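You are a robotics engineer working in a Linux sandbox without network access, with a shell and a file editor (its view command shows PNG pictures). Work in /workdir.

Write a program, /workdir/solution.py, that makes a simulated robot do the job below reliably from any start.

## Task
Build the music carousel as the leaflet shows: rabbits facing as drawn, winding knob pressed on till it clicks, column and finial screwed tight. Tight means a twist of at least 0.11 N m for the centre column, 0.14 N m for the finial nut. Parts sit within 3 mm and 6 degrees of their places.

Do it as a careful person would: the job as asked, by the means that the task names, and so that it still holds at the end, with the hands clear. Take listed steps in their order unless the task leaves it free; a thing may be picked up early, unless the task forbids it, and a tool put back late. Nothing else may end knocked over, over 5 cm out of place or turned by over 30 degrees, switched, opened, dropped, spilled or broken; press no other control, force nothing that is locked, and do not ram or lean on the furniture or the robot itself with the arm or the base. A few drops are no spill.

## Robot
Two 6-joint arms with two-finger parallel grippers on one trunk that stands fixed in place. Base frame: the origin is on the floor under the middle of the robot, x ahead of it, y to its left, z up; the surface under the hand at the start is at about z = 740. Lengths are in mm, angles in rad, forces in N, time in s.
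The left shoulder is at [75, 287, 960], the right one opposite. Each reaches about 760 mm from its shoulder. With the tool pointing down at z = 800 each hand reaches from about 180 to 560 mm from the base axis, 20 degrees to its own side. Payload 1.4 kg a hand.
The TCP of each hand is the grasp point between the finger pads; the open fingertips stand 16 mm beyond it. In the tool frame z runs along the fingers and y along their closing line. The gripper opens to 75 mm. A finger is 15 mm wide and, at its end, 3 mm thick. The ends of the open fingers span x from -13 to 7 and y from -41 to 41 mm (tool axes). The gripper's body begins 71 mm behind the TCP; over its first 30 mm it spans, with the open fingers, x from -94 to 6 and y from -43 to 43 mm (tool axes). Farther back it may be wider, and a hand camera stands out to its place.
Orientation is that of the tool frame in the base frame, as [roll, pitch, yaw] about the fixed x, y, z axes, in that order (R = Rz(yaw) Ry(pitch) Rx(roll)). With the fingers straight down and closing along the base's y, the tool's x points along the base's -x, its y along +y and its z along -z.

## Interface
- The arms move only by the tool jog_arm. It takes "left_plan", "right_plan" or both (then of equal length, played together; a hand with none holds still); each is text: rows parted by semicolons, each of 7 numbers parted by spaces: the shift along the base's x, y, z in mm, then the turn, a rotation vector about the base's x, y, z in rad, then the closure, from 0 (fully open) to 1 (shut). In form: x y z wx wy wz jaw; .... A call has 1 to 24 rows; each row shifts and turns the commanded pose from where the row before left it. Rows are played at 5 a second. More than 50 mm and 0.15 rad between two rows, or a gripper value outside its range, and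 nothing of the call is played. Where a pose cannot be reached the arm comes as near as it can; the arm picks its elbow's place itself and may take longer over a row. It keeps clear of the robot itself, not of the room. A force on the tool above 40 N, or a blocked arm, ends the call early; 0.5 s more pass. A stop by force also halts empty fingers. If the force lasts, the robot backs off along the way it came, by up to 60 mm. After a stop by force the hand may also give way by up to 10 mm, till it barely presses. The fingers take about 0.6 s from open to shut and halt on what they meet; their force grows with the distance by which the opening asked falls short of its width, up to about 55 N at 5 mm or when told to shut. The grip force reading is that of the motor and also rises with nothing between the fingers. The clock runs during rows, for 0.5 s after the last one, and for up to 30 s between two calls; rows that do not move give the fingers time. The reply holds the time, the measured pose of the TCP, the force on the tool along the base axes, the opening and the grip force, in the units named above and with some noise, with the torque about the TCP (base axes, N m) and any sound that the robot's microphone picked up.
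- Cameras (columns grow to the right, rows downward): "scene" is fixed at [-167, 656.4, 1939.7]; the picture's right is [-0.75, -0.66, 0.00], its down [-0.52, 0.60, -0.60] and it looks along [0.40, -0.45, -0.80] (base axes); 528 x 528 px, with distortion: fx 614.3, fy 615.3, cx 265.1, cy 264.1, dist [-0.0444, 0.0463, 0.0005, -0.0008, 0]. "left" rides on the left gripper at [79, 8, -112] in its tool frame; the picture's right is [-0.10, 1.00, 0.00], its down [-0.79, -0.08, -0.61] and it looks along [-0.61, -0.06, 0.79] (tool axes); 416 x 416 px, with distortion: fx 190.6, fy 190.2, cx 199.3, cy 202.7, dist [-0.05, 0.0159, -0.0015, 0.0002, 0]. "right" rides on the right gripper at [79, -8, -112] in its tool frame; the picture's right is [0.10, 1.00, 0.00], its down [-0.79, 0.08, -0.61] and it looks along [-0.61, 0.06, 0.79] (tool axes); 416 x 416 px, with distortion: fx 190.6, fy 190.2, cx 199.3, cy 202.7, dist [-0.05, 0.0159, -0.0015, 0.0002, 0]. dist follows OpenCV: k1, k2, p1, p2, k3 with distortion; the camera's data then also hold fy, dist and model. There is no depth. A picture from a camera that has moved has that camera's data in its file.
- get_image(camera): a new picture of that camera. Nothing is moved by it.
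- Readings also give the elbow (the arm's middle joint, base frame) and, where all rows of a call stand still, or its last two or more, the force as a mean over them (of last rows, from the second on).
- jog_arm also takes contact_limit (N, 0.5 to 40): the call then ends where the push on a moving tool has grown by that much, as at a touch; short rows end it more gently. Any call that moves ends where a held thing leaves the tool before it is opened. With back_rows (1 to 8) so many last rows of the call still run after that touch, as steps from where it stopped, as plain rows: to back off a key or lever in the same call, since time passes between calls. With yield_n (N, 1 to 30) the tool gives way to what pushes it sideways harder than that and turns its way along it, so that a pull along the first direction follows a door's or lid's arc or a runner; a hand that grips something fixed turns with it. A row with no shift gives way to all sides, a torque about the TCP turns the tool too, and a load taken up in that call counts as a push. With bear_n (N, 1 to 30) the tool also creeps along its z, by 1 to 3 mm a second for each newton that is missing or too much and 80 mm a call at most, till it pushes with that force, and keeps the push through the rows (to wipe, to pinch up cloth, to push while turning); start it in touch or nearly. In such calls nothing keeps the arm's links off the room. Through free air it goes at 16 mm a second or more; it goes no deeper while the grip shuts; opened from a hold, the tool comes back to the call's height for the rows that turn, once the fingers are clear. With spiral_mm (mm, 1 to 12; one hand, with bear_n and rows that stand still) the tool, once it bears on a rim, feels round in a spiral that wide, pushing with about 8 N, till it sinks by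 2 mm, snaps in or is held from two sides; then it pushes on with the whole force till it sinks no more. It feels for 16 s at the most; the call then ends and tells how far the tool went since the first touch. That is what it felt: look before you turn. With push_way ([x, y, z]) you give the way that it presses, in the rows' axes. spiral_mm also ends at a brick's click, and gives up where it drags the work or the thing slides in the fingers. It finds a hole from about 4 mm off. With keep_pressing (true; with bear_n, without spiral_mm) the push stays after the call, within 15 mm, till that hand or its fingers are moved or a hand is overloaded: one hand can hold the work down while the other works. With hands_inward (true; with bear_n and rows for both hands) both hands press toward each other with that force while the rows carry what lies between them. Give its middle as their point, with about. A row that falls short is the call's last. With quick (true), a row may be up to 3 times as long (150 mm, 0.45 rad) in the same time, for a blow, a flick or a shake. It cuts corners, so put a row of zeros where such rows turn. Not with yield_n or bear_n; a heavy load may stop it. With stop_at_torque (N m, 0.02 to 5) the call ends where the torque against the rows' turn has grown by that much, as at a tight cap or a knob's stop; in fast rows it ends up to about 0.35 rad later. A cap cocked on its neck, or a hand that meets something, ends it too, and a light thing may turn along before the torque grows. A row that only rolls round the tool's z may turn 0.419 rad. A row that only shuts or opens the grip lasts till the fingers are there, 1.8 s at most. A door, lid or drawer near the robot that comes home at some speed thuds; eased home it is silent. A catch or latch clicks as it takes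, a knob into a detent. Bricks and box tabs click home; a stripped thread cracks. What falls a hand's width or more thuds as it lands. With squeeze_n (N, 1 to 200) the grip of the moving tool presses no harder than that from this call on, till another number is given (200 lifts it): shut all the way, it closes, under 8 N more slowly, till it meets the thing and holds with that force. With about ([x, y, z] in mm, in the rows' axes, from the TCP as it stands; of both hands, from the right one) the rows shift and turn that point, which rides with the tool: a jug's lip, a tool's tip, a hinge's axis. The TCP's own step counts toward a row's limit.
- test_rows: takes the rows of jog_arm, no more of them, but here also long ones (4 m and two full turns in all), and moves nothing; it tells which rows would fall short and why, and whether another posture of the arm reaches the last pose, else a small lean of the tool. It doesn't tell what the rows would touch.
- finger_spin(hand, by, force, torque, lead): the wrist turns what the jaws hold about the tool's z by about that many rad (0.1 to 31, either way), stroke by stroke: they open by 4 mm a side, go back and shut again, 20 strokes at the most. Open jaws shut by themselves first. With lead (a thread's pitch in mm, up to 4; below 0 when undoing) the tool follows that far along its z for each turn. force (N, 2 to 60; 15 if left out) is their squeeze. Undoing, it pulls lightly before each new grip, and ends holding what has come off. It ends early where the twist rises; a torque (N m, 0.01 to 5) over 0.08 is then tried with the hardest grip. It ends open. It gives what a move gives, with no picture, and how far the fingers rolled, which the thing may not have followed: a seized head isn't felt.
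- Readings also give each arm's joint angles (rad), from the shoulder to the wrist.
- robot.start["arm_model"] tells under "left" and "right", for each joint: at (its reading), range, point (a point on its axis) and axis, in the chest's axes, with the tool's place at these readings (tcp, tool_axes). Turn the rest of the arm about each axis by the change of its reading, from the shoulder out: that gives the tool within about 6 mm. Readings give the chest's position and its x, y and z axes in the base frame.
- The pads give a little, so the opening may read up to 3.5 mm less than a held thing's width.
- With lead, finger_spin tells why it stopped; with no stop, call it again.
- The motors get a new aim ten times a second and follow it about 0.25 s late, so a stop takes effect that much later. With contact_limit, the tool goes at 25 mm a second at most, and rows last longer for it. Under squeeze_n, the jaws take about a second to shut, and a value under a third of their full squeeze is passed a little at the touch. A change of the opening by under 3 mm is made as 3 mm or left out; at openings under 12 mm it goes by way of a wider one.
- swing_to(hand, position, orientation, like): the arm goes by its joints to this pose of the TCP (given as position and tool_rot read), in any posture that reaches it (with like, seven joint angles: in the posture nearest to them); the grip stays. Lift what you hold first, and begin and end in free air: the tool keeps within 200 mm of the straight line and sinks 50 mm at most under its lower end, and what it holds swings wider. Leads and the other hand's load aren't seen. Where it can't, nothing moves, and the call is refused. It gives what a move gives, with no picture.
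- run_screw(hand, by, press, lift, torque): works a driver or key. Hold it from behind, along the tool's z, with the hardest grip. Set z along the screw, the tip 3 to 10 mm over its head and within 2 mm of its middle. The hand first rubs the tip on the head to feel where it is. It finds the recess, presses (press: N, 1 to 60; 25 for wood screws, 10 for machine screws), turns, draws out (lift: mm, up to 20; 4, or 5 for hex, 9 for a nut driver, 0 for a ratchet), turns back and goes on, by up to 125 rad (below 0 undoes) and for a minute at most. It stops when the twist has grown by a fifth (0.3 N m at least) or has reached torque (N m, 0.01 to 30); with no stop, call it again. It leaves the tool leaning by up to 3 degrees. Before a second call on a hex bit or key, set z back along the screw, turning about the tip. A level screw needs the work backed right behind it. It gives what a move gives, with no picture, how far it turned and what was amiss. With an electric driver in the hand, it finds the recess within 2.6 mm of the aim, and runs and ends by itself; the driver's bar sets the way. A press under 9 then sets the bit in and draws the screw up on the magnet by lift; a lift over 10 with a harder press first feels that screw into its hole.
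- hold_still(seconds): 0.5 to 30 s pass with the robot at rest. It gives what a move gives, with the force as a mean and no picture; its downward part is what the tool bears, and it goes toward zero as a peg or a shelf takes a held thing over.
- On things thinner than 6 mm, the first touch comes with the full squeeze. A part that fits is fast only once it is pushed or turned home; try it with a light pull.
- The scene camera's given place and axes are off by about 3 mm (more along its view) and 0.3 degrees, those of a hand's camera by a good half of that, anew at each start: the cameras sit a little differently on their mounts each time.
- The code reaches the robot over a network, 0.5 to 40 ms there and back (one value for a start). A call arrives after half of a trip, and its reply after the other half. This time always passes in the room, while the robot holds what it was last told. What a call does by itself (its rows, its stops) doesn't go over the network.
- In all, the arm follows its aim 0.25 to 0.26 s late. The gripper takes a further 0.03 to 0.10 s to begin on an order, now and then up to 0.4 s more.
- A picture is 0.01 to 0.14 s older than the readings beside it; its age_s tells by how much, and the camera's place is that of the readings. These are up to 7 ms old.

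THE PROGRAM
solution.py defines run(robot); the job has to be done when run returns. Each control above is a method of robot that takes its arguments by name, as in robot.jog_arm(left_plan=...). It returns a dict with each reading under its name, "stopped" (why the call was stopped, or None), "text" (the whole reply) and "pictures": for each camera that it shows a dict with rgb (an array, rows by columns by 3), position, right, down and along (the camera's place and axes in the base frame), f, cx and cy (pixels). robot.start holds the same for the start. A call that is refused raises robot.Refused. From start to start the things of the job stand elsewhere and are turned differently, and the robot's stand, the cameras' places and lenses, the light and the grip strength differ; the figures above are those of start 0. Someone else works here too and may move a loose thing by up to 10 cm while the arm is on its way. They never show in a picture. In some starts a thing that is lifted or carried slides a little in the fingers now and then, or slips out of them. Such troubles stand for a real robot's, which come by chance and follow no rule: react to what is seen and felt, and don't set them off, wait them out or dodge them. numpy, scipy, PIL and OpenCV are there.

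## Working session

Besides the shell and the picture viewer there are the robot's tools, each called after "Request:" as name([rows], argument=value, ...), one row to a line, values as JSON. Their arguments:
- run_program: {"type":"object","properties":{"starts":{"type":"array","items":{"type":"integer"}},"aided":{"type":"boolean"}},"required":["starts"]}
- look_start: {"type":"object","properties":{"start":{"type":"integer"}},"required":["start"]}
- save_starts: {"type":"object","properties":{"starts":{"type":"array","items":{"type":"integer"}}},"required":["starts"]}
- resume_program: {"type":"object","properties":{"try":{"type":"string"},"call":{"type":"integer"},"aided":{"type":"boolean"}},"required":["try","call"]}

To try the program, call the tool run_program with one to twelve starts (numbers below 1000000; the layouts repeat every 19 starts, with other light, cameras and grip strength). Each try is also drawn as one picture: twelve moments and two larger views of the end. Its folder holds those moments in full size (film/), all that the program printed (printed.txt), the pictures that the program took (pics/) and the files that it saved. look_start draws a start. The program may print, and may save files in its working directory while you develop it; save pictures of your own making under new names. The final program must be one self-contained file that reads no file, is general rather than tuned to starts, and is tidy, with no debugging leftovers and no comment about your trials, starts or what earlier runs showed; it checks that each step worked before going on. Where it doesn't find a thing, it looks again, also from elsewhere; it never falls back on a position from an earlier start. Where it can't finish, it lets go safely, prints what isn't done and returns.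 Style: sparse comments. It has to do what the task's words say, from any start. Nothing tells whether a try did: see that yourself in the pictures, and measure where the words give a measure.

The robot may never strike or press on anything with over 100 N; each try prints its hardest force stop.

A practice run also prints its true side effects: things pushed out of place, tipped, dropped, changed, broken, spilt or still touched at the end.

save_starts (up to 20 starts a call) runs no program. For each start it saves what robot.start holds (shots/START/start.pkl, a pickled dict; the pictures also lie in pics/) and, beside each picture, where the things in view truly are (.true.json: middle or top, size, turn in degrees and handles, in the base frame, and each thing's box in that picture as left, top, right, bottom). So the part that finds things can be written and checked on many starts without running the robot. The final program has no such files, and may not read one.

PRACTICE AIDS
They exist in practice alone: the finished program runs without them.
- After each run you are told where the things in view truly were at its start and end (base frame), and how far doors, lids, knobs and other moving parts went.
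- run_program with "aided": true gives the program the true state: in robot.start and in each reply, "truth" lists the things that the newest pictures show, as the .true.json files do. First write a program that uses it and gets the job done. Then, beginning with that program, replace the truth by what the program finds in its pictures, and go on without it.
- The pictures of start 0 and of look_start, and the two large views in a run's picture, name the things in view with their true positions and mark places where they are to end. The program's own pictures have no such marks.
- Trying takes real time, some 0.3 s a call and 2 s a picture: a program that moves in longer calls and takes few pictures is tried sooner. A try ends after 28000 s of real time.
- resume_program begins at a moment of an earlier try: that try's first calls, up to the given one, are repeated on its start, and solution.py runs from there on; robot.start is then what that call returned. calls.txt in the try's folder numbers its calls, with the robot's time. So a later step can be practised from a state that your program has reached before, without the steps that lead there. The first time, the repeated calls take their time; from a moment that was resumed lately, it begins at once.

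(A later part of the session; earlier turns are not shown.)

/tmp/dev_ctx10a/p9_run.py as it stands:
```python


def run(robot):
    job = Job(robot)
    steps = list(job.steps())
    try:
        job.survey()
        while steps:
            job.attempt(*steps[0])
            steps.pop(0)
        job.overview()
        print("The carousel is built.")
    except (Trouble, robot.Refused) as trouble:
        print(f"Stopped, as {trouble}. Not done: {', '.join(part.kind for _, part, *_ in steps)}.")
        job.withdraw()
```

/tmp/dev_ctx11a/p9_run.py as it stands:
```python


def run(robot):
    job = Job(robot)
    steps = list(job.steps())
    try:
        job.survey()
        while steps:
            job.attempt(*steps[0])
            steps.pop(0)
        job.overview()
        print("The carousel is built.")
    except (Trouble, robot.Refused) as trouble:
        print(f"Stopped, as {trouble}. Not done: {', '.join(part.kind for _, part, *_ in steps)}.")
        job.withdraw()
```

```bash
cd /workdir && cat dev/p5_world.py && cat dev/ck.py && cat dev/df2.py
```

```text
# ---------------------------------------------------------------- where things are

def spread(xy, z=0.03, tilt=0.02, yaw=0.0):
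    """Standard deviations of a pose, from millimetres and degrees."""
    return np.array([xy, xy, z, tilt * DEG, tilt * DEG, yaw * DEG])


class Thing:
    """A part or a camera. Its pose is held in the frame of what carries it."""
    ESTIMATES = ("parent", "local", "shown", "seen")

    def __init__(self, kind, parent, local, shape=None):
        self.kind, self.parent, self.local, self.shape = kind, parent, local, shape or SHAPES.get(kind)
        self.index = np.arange(0)
        self.shown, self.seen = 0.0, 0.0

    def pose(self):
        return self.local if self.parent is None else self.parent.pose() @ self.local

    def shift(self, d):
        self.local = nudged(self.local, d)

    def rides_on(self, other):
        return self is other or isinstance(self.parent, Thing) and self.parent.rides_on(other)

    def twists(self, size):
        """The motion about the base's origin for a unit change of each estimated number."""
        M = np.zeros((6, size)) if self.parent is None else self.parent.twists(size)
        if len(self.index):
            R = np.eye(3) if self.parent is None else self.parent.pose()[:3, :3]
            M[:, self.index] = np.block([[R, np.cross(self.pose()[:3, 3], R.T).T], [np.zeros((3, 3)), R]])
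        return M


class World:
    """One Kalman filter over the things, the cameras and the arms' errors, fed with edges."""

    def __init__(self):
        self.nodes, self.things, self.cov = [], [], np.zeros((0, 0))
        self.random = np.random.default_rng(0)

    def enrol(self, node, sigma):
        node.index = len(self.cov) + np.arange(len(sigma))
        self.cov = block_diag(self.cov, np.diag(np.square(sigma)))
        self.nodes.append(node)
        if getattr(node, "shape", None):
            self.things.append(node)
        return node

    def loosen(self, thing, sigma, pivot=None):
        """Allows for a shift, and for a turn about a pivot given in the carrier's frame."""
        A = np.diag(sigma)
        if pivot is not None:
            A[:3, 3:] = np.cross(A[3:, 3:], thing.local[:3, 3] - pivot).T
        self.cov[np.ix_(thing.index, thing.index)] += A @ A.T

    def put(self, thing, parent, local, sigma, pivot=None):
        thing.parent, thing.local = parent, local
        self.cov[thing.index] = self.cov[:, thing.index] = 0
        self.loosen(thing, sigma, pivot)

    def rest(self, part, T, sigma):
        """Takes a loose part to be at T, or just above or below that where it would rest on something."""
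        P = apply(T, part.shape.outline)
        foot = P[P[:, 2] < P[:, 2].min() + 1].mean(0)
        others = [(thing.shape, thing.pose()) for thing in self.things if thing is not part]
        air = trace(others, at(*foot[:2], P[:, 2].min() + 6), np.array([[0, 0, -1.0]]))[0][0] - 6
        if abs(air) < 5:
            T, sigma = above(T, -air), sigma * [1, 1, 0.3 if lies(T) else 0.1, 1, 1, 1]
        self.put(part, None, T, sigma, foot)

    def evolve(self, node, keep, sigma):
        """Lets a node's numbers fade to a share of themselves and take on new noise."""
        self.cov[node.index] *= keep[:, None]
        self.cov[:, node.index] *= keep
        self.cov[node.index, node.index] += np.square(sigma)

    def shift(self, d):
        for node in self.nodes:
            if d[node.index].any():
                node.shift(d[node.index])

    def linearise(self, view, camera, things, wanted):
        """The edges to expect, and how their pixels move with the estimated numbers."""
        eye, items = camera.pose(), [(t.shape, t.pose()) for t in things]
        e = Edges(view, eye, items, [things.index(t) for t in wanted])
        size = len(self.cov)
        J, own = np.zeros((len(e.uv), 2, size)), camera.twists(size)
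        for k in np.unique(e.item):
            m = e.item == k
            P = apply(items[k][1], e.point[m])
            g = np.stack([view.project(apply(inv(eye), P + 0.01 * d)) - e.uv[m] for d in np.eye(3)], -1) / 0.01
            J[m] = np.concatenate([g, np.cross(P[:, None], g)], -1) @ (things[k].twists(size) - own)
        return e, J

    def search(self, view, e, J):
        """The likeliest change of the estimate, where it's too unsure for the edges to be matched at once."""
        values, vectors = np.linalg.eigh(self.cov)
        root = vectors * np.sqrt(np.maximum(values, 0))
        share = e.trust / np.sqrt(20 + np.bincount(e.item, e.trust)[e.item])
        chosen = self.random.choice(len(share), min(260, len(share)), False, share / share.sum())
        few, A = e.subset(chosen), (J[chosen] @ root).reshape(-1, len(root))
        _, sizes, ways = np.linalg.svd(A / np.sqrt(len(chosen)), full_matrices=False)
        count = min(8, (sizes > 0.8).sum())
        if count == 0 or sizes[0] < 1.5:
            return np.zeros(len(root))
        sizes, ways = sizes[:count], ways[:count]
        A = A @ ways.T
        Z = self.random.normal(size=(int(min(6000, 100 * np.prod(1 + sizes[:3] / 2))), count)) * 1.3
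        Z[0] = 0
        for pixels in (3.0, 2.0, 1.3, 0.8, 0.5, 0):
            merit = np.concatenate([few.score(view, few.uv + (z @ A.T).reshape(len(z), -1, 2)).sum(1)
                                    for z in np.array_split(Z, len(Z) // 300 + 1)]) - 0.5 * (Z ** 2).sum(1)
            best = Z[np.argsort(-merit)[:16]]
            Z = np.vstack([best, np.repeat(best, 25, 0)
                           + self.random.normal(size=(25 * len(best), count)) * np.minimum(pixels / sizes, 0.7)])
        return root @ ways.T @ best[0]

    def observe(self, view, camera, wanted, screens=()):
        """Fits the estimate to a picture, and notes for each thing how much of it showed and matched."""
        things = self.things + list(screens)
        for thing in wanted:
            thing.shown = thing.seen = 0.0
        e, J = self.linearise(view, camera, things, wanted)
        if e.trust.sum() < 5:
            return
        moved = self.search(view, e, J)
        self.shift(moved)
        belief = np.ones(len(things))
        for reach in (4.0, 3.0, 2.0):
            e, J = self.linearise(view, camera, things, wanted)
            offset, weight = e.match(view, e.uv, reach)
            J = np.einsum("ni,nik->nk", e.normal, J)
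            active = np.nonzero(np.abs(J).sum(0) > 1e-6)[0]
            J, P = J[:, active], self.cov[:, active]
            counted = weight * belief[e.item] / (1 + np.bincount(e.item, weight)[e.item] / 60) / 0.5 ** 2
            miss = offset
            for _ in range(5):
                w = counted / (1 + (miss / (0.3 * reach)) ** 2)
                H = J.T @ (J * w[:, None])
                gain = P @ np.linalg.inv(np.eye(len(active)) + H @ P[active])
                total = gain @ (J.T @ (w * (offset + J @ moved[active])))
                miss = offset - J @ (total - moved)[active]
            self.shift(total - moved)
            moved = total
            shown = np.bincount(e.item, e.trust, len(things))
            seen = np.bincount(e.item, weight * (np.abs(miss) < 1.1), len(things)) / (shown + 1e-6)
            belief = np.clip((seen - 0.12) / 0.2, 0, 1)
        self.cov = self.cov - gain @ H @ P.T
        self.cov = (self.cov + self.cov.T) / 2
        for thing, a, b in zip(things, shown, seen):
            if thing in wanted:
                thing.shown, thing.seen = a, b

    def family(self, body):
        return [thing for thing in self.things if thing.rides_on(body)]

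    def matched(self, body):
        """How much edge of a thing and its load the last picture should have shown, and how much it did."""
        return np.array([(t.shown, t.shown * t.seen) for t in self.family(body)]).sum(0)

    def save(self):
        return self.cov.copy(), [{name: getattr(node, name) for name in node.ESTIMATES} for node in self.nodes]

    def restore(self, saved):
        self.cov = saved[0].copy()
        for node, values in zip(self.nodes, saved[1]):
            vars(node).update(values)

    def recheck(self, view, camera, screens, body, sigma, gain, least=0.35, pivot=None):
        """Tries whether a thing has moved by about sigma, and keeps that if gain times as much of it then fits."""
        saved, (expected, before), was = self.save(), self.matched(body), body.local
        self.loosen(body, sigma, pivot)
        self.observe(view, camera, self.family(body), screens)
        shown, seen = self.matched(body)
        better = seen > max(gain * before + 2, least * max(shown, 0.8 * expected))
        log("  moved" if better else "  stays", body.kind, before, seen, shown, gap(body.local, was) * [1, 1, 1, 57, 57, 57])
        if not better:
            self.restore(saved)
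        return better

    def clearance(self, P, skip=()):
        """How near the points come to the table, to the robot's body or to a thing."""
        least = min(P[:, 2].min() - TABLE, (P[:, ::2] - PLATFORM).max(1).min())
        for thing in self.things:
            if thing not in skip:
                Q = apply(inv(thing.pose()), P)
                middle, radius = thing.shape.ball
                Q = Q[np.linalg.norm(Q - middle, axis=1) < radius + min(least, 40)]
                if len(Q):
                    least = min(least, thing.shape.distance(Q).min())
        return least
__name__='x'
exec(open('/workdir/dev/show.py').read())
def log(*a): pass
class Un(pickle.Unpickler):
    def persistent_load(s, p): return None if p == 'rec' else SHAPES[p[6:]] if p.startswith('shape:') else globals()[p]
def load(r,k):
    j=Un(open(glob.glob(rundir(r)+'/ck%02d_*'%k)[0],'rb')).load(); j.shunned=[]; return j
# df2.py RUN CK n0 n1 [every]: the camera fitted freely to the world of a checkpoint, against that checkpoint's arm model
__name__='x'
exec(open('/workdir/dev/ck.py').read())
from multiprocessing import Pool
r,ck,n0,n1=sys.argv[1],*map(int,sys.argv[2:5]); d=rundir(r); job=load(r,ck)
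calls={c[0]:c for c in stream(d+'/calls.pkl') if n0<=c[0]<=n1}; obs={}
for o in stream(d+'/obs.pkl'):
    if n0<=o[0]<=n1 and calls[o[0]][1]=='get_image' and o[1]!='scene': obs.setdefault(o[0],o)
def one(n):
    _,hand,before,cam,st,_=obs[n]; A=st['arms'][hand]; arm=[a for a in job.arms if a.hand==hand][0]
    view=View(picture(calls[n][3]['pictures'][hand])); q=A['q']+arm.terms(A['q'],A['play'])@arm.errors; T=forward(hand,q)
    w=World(); g=[]; tool=w.enrol(Thing('tool',None,T),np.zeros(6)); c=Thing('camera',tool,arm.camera.local)
    for k,t in enumerate(job.world.things):
        U=st['things'][k][1]
        if k==A['held']: g.append(Thing(t.kind,tool,inv(A['tool'])@U))
        elif t in job.bodies or norm(U[:3,3]-t.pose()[:3,3])<30: w.enrol(Thing(t.kind,None,t.pose()),np.zeros(6))
        else: g.append(Thing(t.kind,None,U))
    g+=[Thing('finger',tool,inv(A['tool'])@U,s) for s,U in gripper(hand,A)]; best=None
    for rep in range(2):
        w.put(tool,None,T,spread(6,3,0.6,0.6)); w.observe(view,c,w.things,g); sc=sum(t.shown*t.seen for t in w.things)
        if best is None or sc>best[0]: best=sc,tool.local,[(int(t.shown),round(float(t.seen),2)) for t in w.things if t.kind in('case','base tray','top tray')]
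    dd=gap(best[1],T); H=rot([0,0,-q[0]])
    return '%d %s %-5s q %s | %s rot %s %s'%(n,hand[0],st['things'][A['held']][0][:5] if A['held'] else '',A['q'].round(2),(H@dd[:3]).round(1),(H@dd[3:]*57).round(1),best[2])
import __main__; __main__.one=one; one.__module__='__main__'
with Pool(2) as p:
    for x in p.imap(one,list(obs)[::int((sys.argv+[1])[5])]): print(x,flush=True)
```

```bash
cd /workdir && sed -n 1,420p dev/p8_job.py
```

```text
# ---------------------------------------------------------------- the job

# How a part is held: its width there, where the fingers close, how low their tips go, and how hard they press.
HOLDS = {
    "case": (8, (91, 0), 22, 25),
    "movement": (6, (0, 0), 34, 40), "large gear": (18.4, (0, 0), 5.5, 25), "small gear": (15.8, (0, 0), 5.5, 25),
    "deck": (25.7, SPINDLE, 12.3, 30), "tree": (22.6, (0, 0), 17, 25), "knob": (22.2, (0, 0), 4, 25),
    "turntable": (22, (0, 0), 8, 30), "column": (21.8, (0, 0), 50, 30), "rabbit": (10, (0, 0), 23, 35),
    "pole": (7.2, (0, 0), 50, 50), "canopy": (22.4, (0, 0), 25.5, 30), "finial": (20.6, (0, 0), 2.5, 30),
}
# How a part that lies on its side is held, best first: its width there, and how far along it.
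SIDE_HOLDS = {
    "movement": [(6, z) for z in (45, 36)], "tree": [(22.6, z) for z in (27, 22, 32)], "knob": [(22.2, 9)],
    "rabbit": [(10, 28), (24.2, 5), (10, 20), (24.2, 3.5)], "finial": [(20.6, 6)],
    "column": [(21.8, z) for z in (58, 66, 44, 28, 10)],
    "pole": [(7.2, z) for z in (54, 61, 44, 33, 20, 8)] + [(68, 34)],
}
# How far above its seat a part first meets it, and above which height it isn't down.
ENTRIES = {
    "movement": (4.6, 2.4), "large gear": (64, 4), "small gear": (14, 4), "deck": (50, 2.8), "tree": (8, 3.5),
    "knob": (12.5, 5), "turntable": (30, 3.5), "column": (8, 4), "rabbit": (7, 3), "pole": (10.4, 4),
    "canopy": (43, 3), "finial": (3, 1.8),
}
# Where a part is aimed, try after try: ahead, to the left and turned.
AIMS = ((0, 0, 0), (0, 0, 0), (1.3, 0, 1), (-1.3, 0, -1), (0, 1.2, -1), (0, -1.2, 1), (2.4, 0, 0), (-2.4, 0, 0))
DECK_EDGE = ((83, 63), (83, -63), (-83, -63), (-35, -65))
TIGHT = {"column": 0.11, "finial": 0.14}
FREE_TURNING = ("tree", "knob", "column", "pole", "finial")
SLIDE = np.array([1, 0.2, 3, 0.5 * DEG, 3 * DEG, 4 * DEG])
CREEP = np.array([0.15, 0.05, 0.15, 0.1 * DEG, 0.35 * DEG, 0.3 * DEG])
SWING = np.array([0.1, 0.05, 0.2, 0.1 * DEG, 1.5 * DEG, 0.3 * DEG])
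Way = namedtuple("Way", "cost arm hold width seat", defaults=(np.inf, None, None, None, None))


def hold_pose(x, y, floor, yaw, tilt):
    """The tool's pose in a part's frame, with the pads' ends on the line x, y and their lowest corner at floor."""
    R = tool_axes(yaw, tilt)
    low = (np.array([(FRONT, 0, 14), (2, 0, TIP), (-4, 0, TIP), (-19, 0, 0)]) @ R.T)[:, 2].min()
    return pose(R, [*((x, y) - (R @ [-1.5, 0, 10])[:2]), floor - low])


def opening_for(T, width):
    return min(width + (9 if lies(T) else 14), 75)


def opening_after(kind, width):
    """How far the fingers open to let go. A rabbit's nose and tail stand out over its base."""
    return width + (10 if kind != "rabbit" else 7 if width < 20 else 22)


def side_holds(kind, T):
    heading, lowest = np.arctan2(T[1, 2], T[0, 2]), apply(T, SHAPES[kind].outline)[:, 2].min()
    for rank, (width, place) in enumerate(SIDE_HOLDS[kind]):
        x, y, z = apply(T, [0, 0, place])
        rolls, depths = (0, -14, 14) if 20 < width < 30 else (0,), (7,)
        yaws = np.array([0, np.pi]) + (np.pi / 2 if width > 60 else 0)
        if kind == "rabbit":
            across = (at(yaw=-heading) @ T)[1:3, int(width < 20)]
            rolls, depths = [wrap(np.arctan2(across[1], across[0]), np.pi) / DEG], (4.5, 2)
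        for roll, depth, yaw, tilt in product(rolls, depths, yaws, (-38, -32, -15, 0, 14, 25, 34, 40)):
            hold = (inv(T) @ at(x, y, z, heading) @ pose(rot([roll * DEG, 0, 0]), np.zeros(3))
                    @ hold_pose(0, 0, -min(z - lowest - 1, depth, 7 - abs(roll) / 5), yaw, tilt * DEG))
            if abs(roll) < 30 and SHAPES[kind].distance(apply(hold, gripper_points(width + 4))).min() > 0:
                yield hold, width, (tilt / 30) ** 2 + (roll / 8) ** 2 + rank / 2 + (depths[0] - depth) / 2


def holds_for(kind, T):
    """The ways to hold a part that is at T: the tool's pose on it, the width between the fingers and a cost."""
    width, (x, y), floor, _ = HOLDS[kind]
    if kind == "case":
        return [(hold_pose(side * x, y, floor, np.pi / 2, tilt * DEG), width, (tilt / 15) ** 2 + (y / 50) ** 2)
                for side in (-1, 1) for y in (-40, -20, 0) for tilt in (0, 10, 20, 30)]
    if lies(T):
        return list(side_holds(kind, T))
    yaws, shifts = ((0, 180), (0, -5, 5)) if kind == "rabbit" else (range(0, 360, 15), (0,))
    return [(hold_pose(x + shift, y, floor, yaw * DEG, tilt * DEG), width, (tilt / 14) ** 2 + (shift / 8) ** 2)
            for yaw in yaws for shift in shifts for tilt in range(-28, 43, 7)]


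def turned(parent, local, step=30):
    """A seat, turned every way about its axis."""
    return [Thing("seat", parent, local @ at(yaw=turn * DEG)) for turn in range(0, 360, step)]


def heading_of(tool):
    return np.arctan2(-tool[1, 0], -tool[0, 0])


def base_of(arm):
    return np.array([60, -300 * SIDE[arm.hand], 0])


def strain(arm, T, lift):
    """How awkward it is for an arm to be at T and above it."""
    q = np.array([joints(arm.hand, above(T, h)) for h in (0, lift)])
    room = np.minimum(q - LOW, HIGH - q).min(0)
    if room.min() < 0.01:
        return np.inf
    return 12 * (np.maximum(0.37 - room, 0) ** 2).sum() + 0.35 * q[0, 5] ** 2 + q[0, 4] ** 2


def shows(view, arm, part):
    """Whether a hand's last picture shows a part where it's thought to be, by its edges or by its colours."""
    return part.seen > 0.4 or part.seen + Comparison(view, arm, part).presence(part.pose()) > 0.4


class Job:
    def __init__(self, robot):
        self.robot, self.world = robot, World()
        self.arms = [Arm(robot, self.world, hand) for hand in SIDE]
        self.scene = self.world.enrol(Thing("camera", None, View(robot.start["pictures"]["scene"]).given),
                                      spread(3.5, 4, 0.3, 0.3))
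        self.parts, self.bodies, self.known, self.origins, self.shunned = {}, [], [], {}, []
        self.ends = table_ends(self.first_views())
        for name in ("case", *LAYOUT):
            body = self.world.enrol(Thing(name, None, at(z=TABLE)), np.zeros(6))
            self.bodies.append(body)
            for kind, x, y in LAYOUT.get(name, ()):
                part = self.world.enrol(Thing(kind, body, at(x, y, 5)), spread(0.4, yaw=0.5))
                self.parts.setdefault(kind, []).append(part)
        self.case = self.bodies[0]

    def first_views(self):
        return [(view, view.given) for view in map(View, self.robot.start["pictures"].values())]

    # -------- moving about

    def nearest(self, spot):
        return min(self.arms, key=lambda arm: norm((spot - base_of(arm))[:2]))

    def travel(self, arm, T, margin=18):
        """Goes to T over whatever stands between."""
        P, start = gripper_points(max(arm.opening, 75 * (1 - arm.jaw))), arm.pose()
        if arm.held:
            P = np.vstack([P, apply(arm.held.local, arm.held.shape.outline)])
        for height in np.arange(min(start[2, 3], T[2, 3], 1050), 1060, 12):
            ends = [above(end, max(height - end[2, 3], 0)) for end in (start, T)]
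            a, b = (reach(arm.hand, end, PADS) for end in ends)
            count = int(norm(start[:3, 3] - T[:3, 3]) / 20 + np.abs(a - b).max() / 0.3) + 2
            if all(self.world.clearance(apply(forward(arm.hand, a + (b - a) * u), P), [arm.held]) > margin
                   for u in np.linspace(0, 1, count)):
                break
        up = arm.straight(start, ends[0], 20) if height > start[2, 3] + 1 else []
        down = arm.straight(ends[1], T, 16) if height > T[2, 3] + 1 else []
        arm.follow(up + arm.arc(a, b) + down)

    def park(self, arm, raised=False):
        """Draws an arm in and turns it aside, but not past the table's end. Where that is little, it can be raised."""
        fits = [a for a in np.arange(0, 1.5, 0.05) if 285 * np.sin(a) + 48 * np.cos(a) < self.ends[arm.hand] - 340]
        heading = -SIDE[arm.hand] * max(fits, default=0)
        tilt, z = (0.75, 1150) if raised and abs(heading) < 0.5 else (0, 985)
        T = pose(tool_axes(heading, tilt), base_of(arm) + [175 * np.cos(heading), 175 * np.sin(heading), z])
        if norm(gap(T, arm.pose())[:3]) > 35:
            self.travel(arm, T)

    def open_wide(self, arm):
        while self.world.clearance(apply(arm.pose(), gripper_points(75))) < 10 and arm.pose()[2, 3] < 960:
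            arm.line(above(arm.pose(), 30), 9)
        arm.jaw = 0.0

    def settle(self, arm, goal, point, within, pace=6.0):
        """Moves till a point of the tool lies where goal() wants it, going by the readings."""
        for _ in range(3):
            arm.line(goal(), pace, point)
            miss = apply(goal(), point) - apply(arm.pose(), point)
            log("  settle", miss)
            if norm(miss * [1, 1, 0.4]) < within:
                break
        if norm(miss) > 12:
            raise Trouble(f"the {arm.hand} arm doesn't get to where it should")

    def align(self, arm, goal, point, within, tries=3):
        """The same, going by pictures."""
        for _ in range(tries):
            self.settle(arm, goal, point, 0.8 * within)
            self.look(arm)
            miss = apply(goal(), point) - apply(arm.pose(), point)
            log("align", miss)
            if norm(miss * [1, 1, 0.4]) < within:
                break

    # -------- seeing

    def look(self, arm, ignored=None):
        """Takes a picture, and follows what has been pushed aside or has slid in the fingers."""
        view = arm.look(ignored=ignored)
        sight = (view, arm.camera, arm.gripper)
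        for body in self.bodies:
            shown, seen = self.world.matched(body)
            if body.parent is None and shown > 150 and seen < 0.45 * shown:
                log("poor", body.kind, shown, seen)
                if not self.world.recheck(*sight, body, spread(5, yaw=4), 1.4) and seen < 0.25 * shown:
                    self.world.recheck(*sight, body, spread(30, yaw=12), 2)
        if arm.held and arm.held.seen < 0.4 and arm.held.kind != "pole":
            self.world.recheck(*sight, arm.held, SLIDE, 1.8, 0.55, PADS)
        return view

    def overview(self):
        for arm in self.arms:
            self.park(arm)
        return View(self.robot.get_image(camera="scene")["pictures"]["scene"])

    def survey(self):
        log("ends", self.ends)
        view = self.overview()
        for body in self.bodies:
            self.find(body, view, self.first_views())

    def fits(self, body, view, camera, screens, cameras, sigma):
        """Whether a picture bears out where the pictures of cameras put the case or a tray."""
        saved = self.world.save()
        self.world.put(body, None, locate(self.world.family(body), cameras), sigma)
        self.world.observe(view, camera, self.world.family(body), screens)
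        shown, seen = self.world.matched(body)
        log("located", body.kind, body.local[:2, 3], yaw_of(body.local) / DEG, shown, seen)
        if seen > 0.55 * shown + 10:
            return True
        self.world.restore(saved)
        return False

    def find(self, body, view, others):
        """Finds the case or a tray in the scene camera's picture, or else looks for it with the hands."""
        scene = [(view, self.scene.pose())]
        if (self.fits(body, view, self.scene, (), scene, spread(10, yaw=3))
                or self.fits(body, view, self.scene, (), scene + others, spread(20, yaw=7))):
            return
        guess = locate(self.world.family(body), scene + others)[:3, 3]
        for spot in (guess, *([500, y, TABLE] for y in (0, -300, 300, -600))):
            arm = self.nearest(spot)
            if abs(spot[1]) < self.ends[arm.hand] - 150:
                self.ready(arm, spot)
                self.travel(arm, self.viewpoint(arm, spot, 0, 0.3, 1000))
                view = arm.look()
                if self.fits(body, view, arm.camera, arm.gripper, [(view, arm.camera.pose())], spread(14, yaw=5)):
                    return
        raise Trouble(f"the {body.kind} can't be found")

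    def viewpoint(self, arm, spot, turn=0.0, tilt=0.0, z=950):
        """A pose from which a spot shows between the fingers, from a side that is turned off the arm's way."""
        base = base_of(arm)
        heading = np.arctan2(*(spot - base)[1::-1]) + turn
        way = (spot - base)[:2] - 50 * np.array([np.cos(heading), np.sin(heading)])
        out = np.clip(norm(way), 190, 400)
        tilt += np.clip((norm(way) - out) / 250, 0, 0.4)
        T = pose(tool_axes(heading, tilt), base + [*(out * unit(way)), z])
        while self.world.clearance(apply(T, gripper_points(75))) < 25:
            T = above(T, 10)
        return T

    def beside(self, arm, part):
        """A pose from which a part shows from another side than now."""
        T = above(arm.pose(), 15)
        pivot = at(*part.pose()[:3, 3])
        ways = [pivot @ at(yaw=turn) @ inv(pivot) @ T for turn in (-0.9, -0.6, 0.6, 0.9)] + [T]
        return min(ways, key=lambda U: min(strain(arm, U, 0), 50) + 20 * (U is T))

    def ready(self, arm, spot):
        """Clears the way for an arm. At its first use it views the kit from three sides, which shows its errors."""
        for other in self.arms:
            if other is not arm:
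                self.park(other, raised=True)
        if arm not in self.known:
            for turn, tilt, z in ((0, 0, 950), (0.5, 0.25, 930), (-0.5, 0.1, 910)):
                self.travel(arm, self.viewpoint(arm, spot, turn, tilt, z))
                arm.look(calibrate=True)
            self.known.append(arm)

    # -------- taking hold

    def choose(self, part, start, seats, rise):
        """The arm, hold and seat that are easiest to reach at both ends and leave the gripper clear."""
        def crowding(T, hold, opening):
            P = gripper_points(opening)
            room = min(self.world.clearance(apply(above(T @ hold, h), P), [part]) for h in (3 * lies(T), 15))
            return 3 * max(4 - room, 0) + 0.05 * max(12 - room, 0) if room > 0.5 else np.inf

        def hidden(way):
            """How badly a pole's foot shows: behind something, or end on."""
            T, eye = way.seat.pose(), (way.hold @ way.arm.mount)[:3, 3]
            sight = apply(T, np.linspace(0, eye, 25)) + [0, 0, 12]
            return 2 * (self.world.clearance(sight, [part, way.seat.parent]) < 6) + 8 * (unit(eye)[2] > 0.94)
        best = Way()
        firsts = [Way(cost + strain(arm, start @ hold, 25 if lies(start) else 60), arm, hold, width)
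                  for hold, width, cost in holds_for(part.kind, start) for arm in self.arms]
        for cost, arm, hold, width, _ in sorted(firsts, key=lambda way: way.cost):
            if cost >= best.cost:
                break
            ways = [Way(cost + 1.5 * strain(arm, seat.pose() @ hold, rise), arm, hold, width, seat) for seat in seats]
            ways = sorted((way for way in ways if way.cost < best.cost), key=lambda way: way.cost)
            tight = crowding(start, hold, opening_for(start, width)) if ways else 0
            for way in ways:
                if way.cost + tight < best.cost:
                    end = crowding(way.seat.pose(), hold, max(opening_after(part.kind, width) - 4, width + 6))
                    total = way.cost + max(tight, end) + (hidden(way) if part.kind == "pole" else 0)
                    total += 4 * sum(norm(way.seat.pose()[:3, 3] - place) < 20 for place in self.shunned)
                    best = way._replace(cost=total) if total < best.cost else best
        return best

    def confirm(self, arm, part):
        """Checks that a part is where it's expected. It, or its tray, may have been pushed a little."""
        self.world.loosen(part, spread(1, yaw=1))
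        view = self.look(arm)
        sight = (view, arm.camera, arm.gripper)
        log("seen", part.kind, part.seen, part.shown, Comparison(view, arm, part).presence(part.pose()))
        if part.seen < 0.4 and part.parent in self.bodies:
            self.world.recheck(*sight, part.parent, spread(8, yaw=3), 1.25)
        if part.seen < 0.4 and not self.world.recheck(*sight, part, spread(6, yaw=10), 1.6):
            if Comparison(view, arm, part).presence(part.pose()) < (0.3 if part.seen < 0.15 else 0):
                raise Trouble(f"the {part.kind} isn't where it was")

    def take(self, part, way):
        _, arm, hold, width, _ = way

        def goal(height=0.0):
            return above(part.pose() @ hold, height)
        outline = apply(part.pose(), part.shape.outline) - goal()[:3, 3]
        clear = outline[np.hypot(*outline.T[:2]) < 50, 2].max() + TIP
        self.ready(arm, part.pose()[:3, 3])
        arm.jaw = 1 - opening_for(part.pose(), width) / 75
        self.travel(arm, goal(clear + 30))
        self.confirm(arm, part)
        if strain(arm, goal(), 10) == np.inf:
            raise Trouble(f"the {part.kind} is out of reach")
        self.settle(arm, lambda: goal(clear + 4), PADS, 3.5, 10)
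        self.align(arm, lambda: goal(0.5), PADS, 1.4)
        arm.grip(0, HOLDS[part.kind][3])
        if abs(arm.opening - width + 1) > 3:
            raise Trouble(f"the {part.kind} isn't between the fingers")
        self.world.loosen(part, spread(0.7, tilt=1 if part.kind == "pole" else 0.2, yaw=1))
        arm.imprint = Imprint(arm.look(), arm.camera.pose(), self.world.things + arm.gripper, part)
        local, planned = inv(arm.pose()) @ part.pose(), inv(hold)
        log("grip", arm.opening, width, gap(local, planned) * [1, 1, 1, 57, 57, 57], part.seen)
        local = pose(rot(gap(local, planned)[3:] * [0, 1, 0]) @ planned[:3, :3], local[:3, 3])
        local[1, 3] = planned[1, 3]
        self.origins[part] = Thing("seat", part.parent, part.local)
        self.world.put(part, arm, local, np.array([0.3, 0.2, 0.3, 0.5 * DEG, 0.8 * DEG, 1.0 * DEG]), PADS)
        arm.held, arm.width = part, arm.opening

    def release(self, arm, parent, local, sigma):
        arm.relax()
        part, arm.held = arm.held, None
        self.world.put(part, parent, local, sigma)
        arm.grip(opening_after(part.kind, arm.opening))

    def draw_case(self, case):
        """Slides the case, by a wall, to where the hands can stand upright over it."""
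        T, trays = self.case.pose(), self.bodies[1:]
        outline = self.case.shape.outline[::3] * [1, 1, 0] + [0, 0, 8]

        def effort(p):
            far = [min(max(norm((tray.pose()[:3, 3] - base_of(arm))[:2]) - 450, 0) ** 2 / 4
                       + max(norm(p - base_of(arm)[:2]) - 385, 0) ** 2 for arm in self.arms) for tray in trays]
            return far[0] + 2 * far[1] + 3 * norm(p - T[:2, 3])
        spots = [np.array([x, y]) for x in np.arange(335, 470, 15) for y in T[1, 3] + np.arange(-120, 121, 10)]
        for spot in sorted(spots, key=effort):
            if effort(spot) > effort(T[:2, 3]) - 1500:
                return
            if all(self.world.clearance(apply(at(*(spot + u * (T[:2, 3] - spot)), TABLE, yaw_of(T)), outline)
                                        + [0, 0, 2], [self.case]) > 9 for u in (0, 0.2, 0.4, 0.6)):
                break
        log("spot", spot)
        goal = Thing("seat", None, at(*spot, TABLE, yaw_of(T)))
        way = self.choose(self.case, T, [goal], 40)
        arm, hold = way.arm, way.hold
        if not arm:
            raise Trouble("the case is out of reach")
        self.take(self.case, way)
        arm.touching = True
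        arm.line(goal.pose() @ hold, 12)
        beyond = np.clip(gap(goal.pose() @ hold, arm.pose())[:2], -25, 25)
        arm.line(at(*beyond) @ goal.pose() @ hold, 8)
        self.set_down_case(arm)
        arm.line(above(arm.pose(), 70), 14)
        self.look(arm)
        log("case", self.case.pose()[:3, 3], yaw_of(self.case.pose()) / DEG, self.case.seen)

    def set_down_case(self, arm):
        T = upright(self.case.pose())
        T[2, 3] = TABLE
        self.release(arm, None, T, spread(4, yaw=3))

    # -------- fitting a part

    def unsettle(self, base):
        """Allows for the play of what takes a part. The turntable turns and rocks at a touch."""
        if base:
            self.world.loosen(base, spread(0.2, 0.1, 1, 1.8) if base.kind == "turntable" else spread(0.12, yaw=0.07))

    def lift(self, arm):
        """Lifts what a hand has taken. A part that lies under something is first drawn out."""
        part, start = arm.held, arm.pose()
        if not lies(part.pose()):
            return arm.line(above(start, 22), 6)
        P = apply(part.pose(), part.shape.outline)
        shifts = [np.array([r * np.cos(a), r * np.sin(a), 0]) for r in (8, 16, 26) for a in np.arange(12) * np.pi / 6]
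        free = (d for d in [np.zeros(3)] + shifts
                if all(self.world.clearance(P + d + [0, 0, h], [part]) > 0.15 * norm(d) for h in (6, 10, 15, 22)))
        start = at(*next(free, np.zeros(3))) @ start
        arm.line(above(start, 1), 4)
        arm.line(above(start, 20), 5)
        if gap(arm.pose(), start)[2] < 9:
            self.release(arm, None, part.pose(), spread(2, 2, 2, 4))
            raise Trouble(f"the {part.kind} is caught")

    def hover(self, arm, seat, height):
        """Holds a part over a seat and looks. The deck hides the case, so that is first viewed from under it."""
        for ahead in (80, 0) if arm.held.kind == "deck" else (0,):
            T = above(seat.pose() @ inv(arm.held.local), height)
            self.travel(arm, at(*apply(at(yaw=heading_of(T)), [ahead, 0, 0])) @ T)
            self.look(arm)

    def carry(self, part, way, entry):
        _, arm, hold, _, seat = way
        log("way", part.kind, way.cost, arm.hand, *[np.r_[np.arcsin((T @ hold)[2, 0]) / -DEG, joints(arm.hand, T @ hold)].round(1)
                                                     for T in (part.pose(), seat.pose())])
        self.take(part, way)
        self.lift(arm)
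        self.look(arm)
```

```bash
cd /workdir && sed -n 420,800p dev/p8_job.py; cat dev/p9_run.py
```

```text
        self.look(arm)
        log("held", part.seen, part.shown, gap(part.local, inv(hold)) * [1, 1, 1, 57, 57, 57], arm.opening)
        self.world.loosen(part, CREEP, PADS)
        self.unsettle(seat.parent)
        self.world.loosen(self.case, spread(0.5, yaw=0.3))
        self.hover(arm, seat, entry + 20)
        log("held", part.seen, part.shown, gap(part.local, inv(hold)) * [1, 1, 1, 57, 57, 57], arm.opening)

    def insert(self, arm, seat, entry, down):
        """Lowers the held part into its seat. Where it catches, it is jiggled, or lifted and aimed anew.
        A pole isn't jiggled, as it swings in the fingers; after a touch it is viewed against its tray."""
        part, pole = arm.held, arm.held.kind == "pole"
        nose = (*HOLDS[part.kind][1], 0)
        level, arm.clicked = entry, False

        def goal(height, x=0.0, y=0.0, turn=0.0):
            heading = at(yaw=heading_of(arm.pose()))
            shift = at(*apply(heading, [x, y, height]))
            return shift @ seat.pose() @ at(*nose) @ at(yaw=turn * DEG) @ inv(at(*nose)) @ inv(part.local)

        def miss():
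            return apply(part.pose(), nose) - apply(seat.pose(), nose)
        for tries, aim in enumerate(AIMS):
            point, deep = apply(part.local, nose), max(level - 10, -1.5)
            self.align(arm, lambda: goal(level + 4, *aim), point, 0.9)
            arm.line(goal(deep, *aim), 1.7, point)
            log("entered", miss(), "level", level)
            caught = miss()[2] > max(level - 4, down / 2)
            if caught and not pole:
                arm.touching, deep = True, max(miss()[2] - 6, -4)
                arm.follow([(arm.solve(goal(deep, 3 * np.cos(a), 3 * np.sin(a)), point), np.zeros(6))
                            for a in np.arange(12) * np.pi / 4] + [(arm.solve(goal(deep), point), np.zeros(6))])
                arm.touching = False
                log("jiggled", miss())
            if deep > -1.5 and miss()[2] < level - 3.5:
                arm.line(goal(-1.5), 4, point, push=1)
            self.world.loosen(part, SWING if caught and pole else CREEP, PADS)
            self.unsettle(seat.parent)
            self.look(arm)
            log("down", miss(), part.seen, seat.parent and (gap(seat.parent.local, at())[3:] / DEG, round(float(seat.parent.seen), 2)))
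            if miss()[2] < down + min(0.4 * tries, 1.2) and norm(miss()[:2]) < 4:
                return
            level = min(miss()[2] + 2, entry) if down < miss()[2] and norm(miss()[:2]) < 4 else entry
            self.world.loosen(part, SWING if pole else SLIDE / 4, PADS)
            self.unsettle(seat.parent)
            arm.line(above(arm.pose(), level + 4 - miss()[2]), 4, point)
            if pole and seat.parent.kind == "turntable":
                self.hover(arm, self.origins[part], 32)
            if part.kind in ("pole", "deck") and level > entry - 8:
                level = entry
                self.hover(arm, seat, entry + 20)
        raise Trouble(f"the {part.kind} doesn't go in")

    def press_home(self, arm):
        T, point = arm.pose(), arm.held.local[:3, 3]
        arm.grip(0, 60)
        arm.touching = True
        for force in (9, 15, 21, 26, 30, 33):
            if not arm.clicked:
                arm.line(T, 2, point, push=force, rest=2)
                log("press", force, gap(arm.pose(), T)[:3], arm.force())
        arm.relax()

    def straighten(self, arm, table):
        """Turns the turntable back square with the case, by the pole that is held in it."""
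        turn = yaw_of(table.local)
        if abs(turn) > 2.5 * DEG:
            pivot, arm.touching = at(*table.pose()[:3, 3]), True
            arm.line(pivot @ at(yaw=-turn) @ inv(pivot) @ arm.pose(), 1.5)
            self.world.put(table, table.parent, at(*table.local[:3, 3], turn / 3), spread(0.3, 0.3, 1, 2.5))
            self.look(arm)
            log("straightened", turn / DEG, yaw_of(table.local) / DEG)

    def leave(self, arm, seat, down):
        """Lets go, and checks that the part has stayed in its seat."""
        part, local = arm.held, upright(seat.local)
        self.release(arm, seat.parent, local, spread(0.5, down / 2, 1.5, 2.5))
        arm.line(above(arm.pose(), 45), 9)
        self.unsettle(seat.parent)
        view = self.look(arm)
        if part.seen < 0.5:
            log("aside", part.seen, part.shown, Comparison(view, arm, part).presence(part.pose()))
            self.travel(arm, self.beside(arm, part))
            view = self.look(arm)
        if part.seen < 0.5:
            self.world.recheck(view, arm.camera, arm.gripper, part, spread(2.5, 4, 6, 8), 1.5, 0.5)
        off = gap(part.local, local)
        log("placed", part.kind, off * [1, 1, 1, 57, 57, 57], part.seen, part.shown, Comparison(view, arm, part).presence(part.pose()))
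        if not shows(view, arm, part):
            raise Trouble(f"the {part.kind} has left its seat")
        ray = unit(part.pose()[:3, 3] - arm.camera.pose()[:3, 3]) @ seat.parent.pose()[:3, :3]
        if off[2] > down + 0.5 or norm(np.cross(off[:3], ray)) > 3.5 or lean(part.local) > 7 * DEG:
            raise Trouble(f"the {part.kind} isn't down in its seat")
        if part.kind == "turntable" and abs(off[5]) > 4 * DEG:
            raise Trouble("the turntable is turned")
        self.world.put(part, seat.parent, local, spread(0.5, 0.4, 1.5 if part.kind == "pole" else 0.5, 2.5))
        self.world.observe(view, arm.camera, [part], arm.gripper)

    def mount(self, part, parent, local):
        entry, down = ENTRIES[part.kind]
        seats = turned(parent, local, 30 if part.kind in FREE_TURNING else 360)
        if lies(part.pose()) and part.kind not in ("knob", "finial"):
            self.stand_up(part)
        way = self.plan(part, seats, entry + 20)
        self.carry(part, way, entry)
        self.insert(way.arm, way.seat, entry, down)
        if part.kind == "knob":
            self.press_home(way.arm)
        if part.kind == "pole":
            self.straighten(way.arm, parent)
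        self.leave(way.arm, way.seat, down)
        if part.kind == "knob" and not way.arm.clicked:
            raise Trouble("the knob hasn't clicked")

    def screw_on(self, part, parent, local):
        now = inv(parent.pose()) @ part.pose()
        off = now[:3, 3] - local[:3, 3]
        if norm(off[:2]) < 2.5 and -9 < off[2] < 2.5 and lean(now) < 7 * DEG:
            self.world.put(part, parent, above(local, off[2]), spread(0.5, 1, 0.5))
        else:
            self.mount(part, parent, local)
        self.tighten(part)

    def tighten(self, part):
        """Turns a part clockwise, stroke by stroke, till the fingers slip on it at more than the twist asked for."""
        width, floor = HOLDS[part.kind][0], {"column": 50, "finial": 3.5}[part.kind]
        arm = self.nearest(part.pose()[:3, 3])
        self.ready(arm, part.pose()[:3, 3])
        heading = np.arctan2(*(part.pose()[:3, 3] - base_of(arm))[1::-1])
        squeeze, idle = 30, None

        def grasp(turn, height=0.0):
            return pose(tool_axes(heading - turn, 0), apply(part.pose(), [0, 0, floor + TIP + height]))

        def stroke(a, b, push=0.0):
            load = np.array([0, 0, -push, 0, 0, 0])
            turns = np.linspace(a, b, int(abs(b - a) / 0.143) + 2)[1:]
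            return [(reach(arm.hand, grasp(turn), PADS), load) for turn in turns]
        arm.jaw = 1 - (width + 14) / 75
        self.travel(arm, grasp(-1.65, 45))
        for count in range(20):
            self.align(arm, lambda: grasp(-1.65), PADS, 1.3, 2)
            arm.grip(0, squeeze)
            log("stroke", count, arm.opening, part.local[:3, 3], part.seen)
            if abs(arm.opening - width + 1) > 3:
                raise Trouble(f"the {part.kind} isn't between the fingers")
            arm.touching, turn = True, -1.65
            while turn < 1.3:
                free = arm.follow(stroke(turn, 1.6, 1), 1, stop_at_torque=0.17)
                turn = wrap(heading - heading_of(arm.pose()))
                log("turned", turn, free, arm.reply[arm.hand + "_moment"], (arm.pose() - grasp(turn))[:3, 3])
                if idle is None:
                    idle = np.clip(arm.twist(), 0.03, 0.08)
                    log("idle", idle)
                if free and arm.reply[arm.hand + "_moment"][2] < idle + 0.08:
                    break
                for _ in range(4):
                    arm.follow(stroke(turn, turn + 0.05) + stroke(turn + 0.05, turn + 0.1))
                    turn, twist = turn + 0.1, arm.twist()
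                    log("twist", twist, squeeze, arm.reply[arm.hand + "_grasp_force"])
                    if twist > idle + 0.02 + 1.15 * TIGHT[part.kind]:
                        arm.relax()
                        arm.grip(width + 14)
                        arm.line(above(arm.pose(), 45), 9)
                        self.world.loosen(self.case, spread(2, yaw=3))
                        self.look(arm)
                        log("tight", part.local[:3, 3], part.seen)
                        return
                    if twist < idle + 0.05:
                        break
                    squeeze += 9
                    arm.grip(0, squeeze)
            arm.relax()
            arm.grip(width + 14)
            self.world.loosen(part, spread(0.1, 0.7, 0.3))
            arm.follow(stroke(turn, -1.65))
        raise Trouble(f"the {part.kind} doesn't come tight")

    # -------- putting things right

    def free_spots(self, part):
        """The free pieces of the trays, the handiest first."""
        disc = np.array([(u * np.cos(a), u * np.sin(a), 12) for a in np.arange(16) * np.pi / 8
                         for u in np.linspace(5, part.shape.ball[1] + 8, 5)])
        spots = [(tray, at(x, y, 5)) for tray in self.bodies[1:] for x in range(-100, 101, 25)
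                 for y in range(-90, 91, 30)]

        def effort(tray, spot):
            places = (tray.pose() @ spot)[:3, 3], part.pose()[:3, 3]
            return min(sum(norm((place - base_of(arm))[:2]) for place in places) for arm in self.arms)
        found = []
        for tray, spot in sorted(spots, key=lambda s: effort(*s)):
            if (all(other is not tray or norm(U - spot) > 60 for other, U in found) and len(found) < 5
                    and self.world.clearance(apply(tray.pose() @ spot, disc), [part]) > 5):
                found.append((tray, spot))
        return found

    def stands(self, part):
        """Where a part can be stood upright: in an empty cup, or on a free piece of a tray. For a rabbit the
        gripper may have to reach below it, which it can at the deck's edge."""
        spots = [(tray, at(x, y, 5)) for tray in self.bodies[1:] for kind, x, y in LAYOUT[tray.kind]
                 if kind == part.kind and self.world.clearance(apply(tray.pose(), [[x, y, 25]]), [part]) > 3]
        if part.kind not in ("tree", "pole"):
            spots = self.free_spots(part)
        if part.kind == "rabbit":
            spots += [(self.parts["deck"][0], at(x, y, 14)) for x, y in DECK_EDGE]
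        return [seat for base, spot in spots for seat in turned(base, spot, 30)]

    def stand_up(self, part):
        stands = self.stands(part)
        if part.kind == "pole":
            ends = [part.pose(), part.pose() @ pose(rot([np.pi, 0, 0]), 2 * part.shape.ball[0])]
            T = min(ends, key=lambda T: self.choose(part, T, stands, 30).cost)
            self.world.rest(part, T, spread(1, 1, 1, 2))
        self.put_by(part, self.plan(part, stands, 30))

    def plan(self, part, seats, rise):
        """The way to carry a part to one of the seats. Where that helps, the part is first put down turned."""
        direct = self.choose(part, part.pose(), seats, rise)
        best, T = Way(direct.cost - 4), pose(flat(part.pose()[:3, :3]), np.zeros(3))
        T[:3, 3] = -np.r_[apply(T, part.shape.ball[0])[:2], apply(T, part.shape.outline)[:, 2].min()]
        for tray, spot in self.free_spots(part) if direct.cost > 14 else ():
            for stand in turned(tray, spot, 30):
                stand.local = stand.local @ T
                first = self.choose(part, part.pose(), [stand], 30)
                if first.cost < best.cost:
                    total = first.cost + self.choose(part, stand.pose(), seats, rise).cost
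                    best = first._replace(cost=total) if total < best.cost else best
            if best.cost < 18:
                break
        if best.arm:
            self.put_by(part, best)
            direct = self.choose(part, part.pose(), seats, rise)
        if not direct.arm:
            raise Trouble(f"there is no way to carry the {part.kind}")
        return direct

    def put_by(self, part, way):
        """Puts a part down on the way. A place where that fails is shunned from then on."""
        self.carry(part, way, 12)
        self.shunned.append(way.seat.pose()[:3, 3])
        self.insert(way.arm, way.seat, 13, 5)
        self.shunned.pop()
        self.set_free(way.arm, way.seat)
        way.arm.line(above(way.arm.pose(), 45), 9)
        if not self.sighted(part, [part.pose()]):
            raise Trouble(f"the {part.kind} hasn't stayed where it was put")

    def set_free(self, arm, seat):
        self.release(arm, seat.parent, seat.local, spread(2, 0.5, 1, 4))

    def back_off(self, arm):
        """Lifts a hand away. What it still holds goes back to where it came from."""
        arm.touching = False
        if arm.held is self.case:
            self.set_down_case(arm)
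        elif arm.held:
            arm.line(above(arm.pose(), 15), 5)
            origin = self.origins[arm.held]
            self.hover(arm, origin, 32)
            try:
                self.insert(arm, origin, 13, 5)
            finally:
                if arm.held:
                    self.set_free(arm, origin)
        elif arm.jaw == 1:
            arm.grip(arm.opening + 10)
        if self.world.clearance(apply(arm.pose(), gripper_points(arm.opening))) < 30:
            arm.line(above(arm.pose(), 50), 9)

    def sighted(self, part, guesses):
        """Views the place of the first guess from three sides, and tells whether the part was found there."""
        was, (middle, radius), comparisons = part.pose(), part.shape.ball, []
        spot = apply(guesses[0], middle)
        arm = self.nearest(spot)
        self.world.put(part, None, guesses[0], np.zeros(6))
        self.ready(arm, spot)
        self.open_wide(arm)
        for turn in (0.85, 0, -0.85):
            self.travel(arm, self.viewpoint(arm, spot, turn, 0, spot[2] + 35 + max(0.9 * radius, 25)))
            comparisons.append(Comparison(self.look(arm, part), arm, part))
        guesses = guesses + [T for c in comparisons for T in c.guesses(guesses[:1])]
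        T = identify(self.world, part, comparisons, [T for T in guesses if norm(apply(T, middle) - spot) < 45])
        log("sighted", part.kind, T is not None and (apply(T, middle), lean(T) / DEG))
        if T is None:
            self.world.put(part, None, was, np.zeros(6))
        else:
            self.world.rest(part, T, spread(1, 1, 1, 2))
        return T is not None

    def seek(self, part):
        """Looks for a part: where it was last and where it came from, then farther and farther off."""
        places = [part.pose(), self.origins.get(part, part).pose()]
        ys = [body.pose()[1, 3] for body in self.bodies]
        left, right = max(ys) + 190, min(ys) - 190
        near = [T[:3, 3] for T in places]
        far = [np.array([x, y, TABLE]) for x in (290, 430, 560) for y in np.arange(right + 60, left - 30, 150)]
        far.sort(key=lambda spot: sum(norm(spot - place) for place in near))
        self.world.put(part, None, at(), np.zeros(6))
        middle, refuted = part.shape.ball[0], []
        for turn, spot in [(turn, spot) for turn in (0, 0.7) for spot in near] + [(0, spot) for spot in far]:
            arm = self.nearest(spot)
            for _ in range(3 if abs(spot[1]) < self.ends[arm.hand] - 100 else 0):
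                self.ready(arm, spot)
                self.open_wide(arm)
                self.travel(arm, self.viewpoint(arm, spot, turn, 0, 900))
                view = self.look(arm)
                guesses = [T for T in Comparison(view, arm, part).guesses(places)
                           if right < T[1, 3] < left and all(norm(apply(T, middle) - p) > 25 for p in refuted)]
                log("guesses", [(apply(T, middle).round(), round(lean(T) / DEG)) for T in guesses[:3]])
                if not guesses:
                    break
                if self.sighted(part, guesses):
                    return
                refuted.append(apply(guesses[0], middle))
        self.world.put(part, None, places[0], np.zeros(6))
        raise Trouble(f"the {part.kind} can't be found")

    def undone(self, case):
        """Views the carousel from three sides, and gives the steps of the figures that are no longer on it."""
        spot, found = case.pose()[:3, 3], {}
        arm = self.nearest(spot)
        self.ready(arm, spot)
        self.open_wide(arm)
        for turn in (0.85, 0, -0.85):
            self.travel(arm, self.viewpoint(arm, spot, turn, 0, 910))
            view = self.look(arm)
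            for part in self.parts["tree"] + self.parts["rabbit"] + self.parts["pole"]:
                if part.shown > 12:
                    found[part] = found.get(part) or shows(view, arm, part)
            log("inspect", [(p.kind[0], round(p.shown), round(float(p.seen), 2), bool(found.get(p, 1))) for p in found])
        return [step for step in self.steps() if not found.get(step[1], True)]

    def recover(self, part):
        """Frees the hands, and finds the case, the trays and the part anew."""
        for arm in self.arms:
            self.back_off(arm)
        view = self.overview()
        for body in self.bodies:
            self.world.observe(view, self.scene, self.world.family(body))
            shown, seen = self.world.matched(body)
            log("check", body.kind, shown, seen)
            if seen < 0.4 * shown + 10:
                self.find(body, view, [])
        if part is not self.case:
            self.seek(part)

    def attempt(self, step, part, *place):
        for tries in range(8):
            try:
                if tries:
                    self.recover(part)
                return step(part, *place)
            except Trouble as trouble:
                log("TROUBLE", trouble)
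                if tries == 7:
                    raise

    def withdraw(self):
        """Puts back what a hand holds, or else lets go of it where it is, and takes the hands away."""
        for arm in self.arms:
            for move in (self.back_off, self.let_go, self.park):
                try:
                    move(arm)
                except (Trouble, self.robot.Refused) as trouble:
                    print(f"While the hands were being freed, {trouble}.")

    def let_go(self, arm):
        if arm.held:
            room = self.world.clearance(apply(arm.held.pose(), arm.held.shape.outline), [arm.held])
            arm.line(above(arm.pose(), -max(room - 3, 0)), 4)
            self.release(arm, None, arm.held.pose(), np.zeros(6))
            arm.line(above(arm.pose(), 50), 9)

    def steps(self):
        P = self.parts
        case, deck, table, canopy = self.case, P["deck"][0], P["turntable"][0], P["canopy"][0]
        yield self.draw_case, case
        yield self.mount, P["movement"][0], case, at(*SHAFT, 8)
        yield self.mount, P["large gear"][0], case, at(*SPINDLE, 26)
        yield self.mount, P["small gear"][0], case, at(*PIN, 26)


def run(robot):
    job = Job(robot)
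    steps, inspected = list(job.steps()), False
    try:
        job.survey()
        while steps:
            if steps[0][1].kind == "canopy" and not inspected:
                steps, inspected = job.attempt(job.undone, job.case) + steps, True
            job.attempt(*steps[0])
            steps.pop(0)
        job.overview()
        print("The carousel is built.")
    except (Trouble, robot.Refused) as trouble:
        print(f"Stopped, as {trouble}. Not done: {', '.join(part.kind for _, part, *_ in steps)}.")
        job.withdraw()
```

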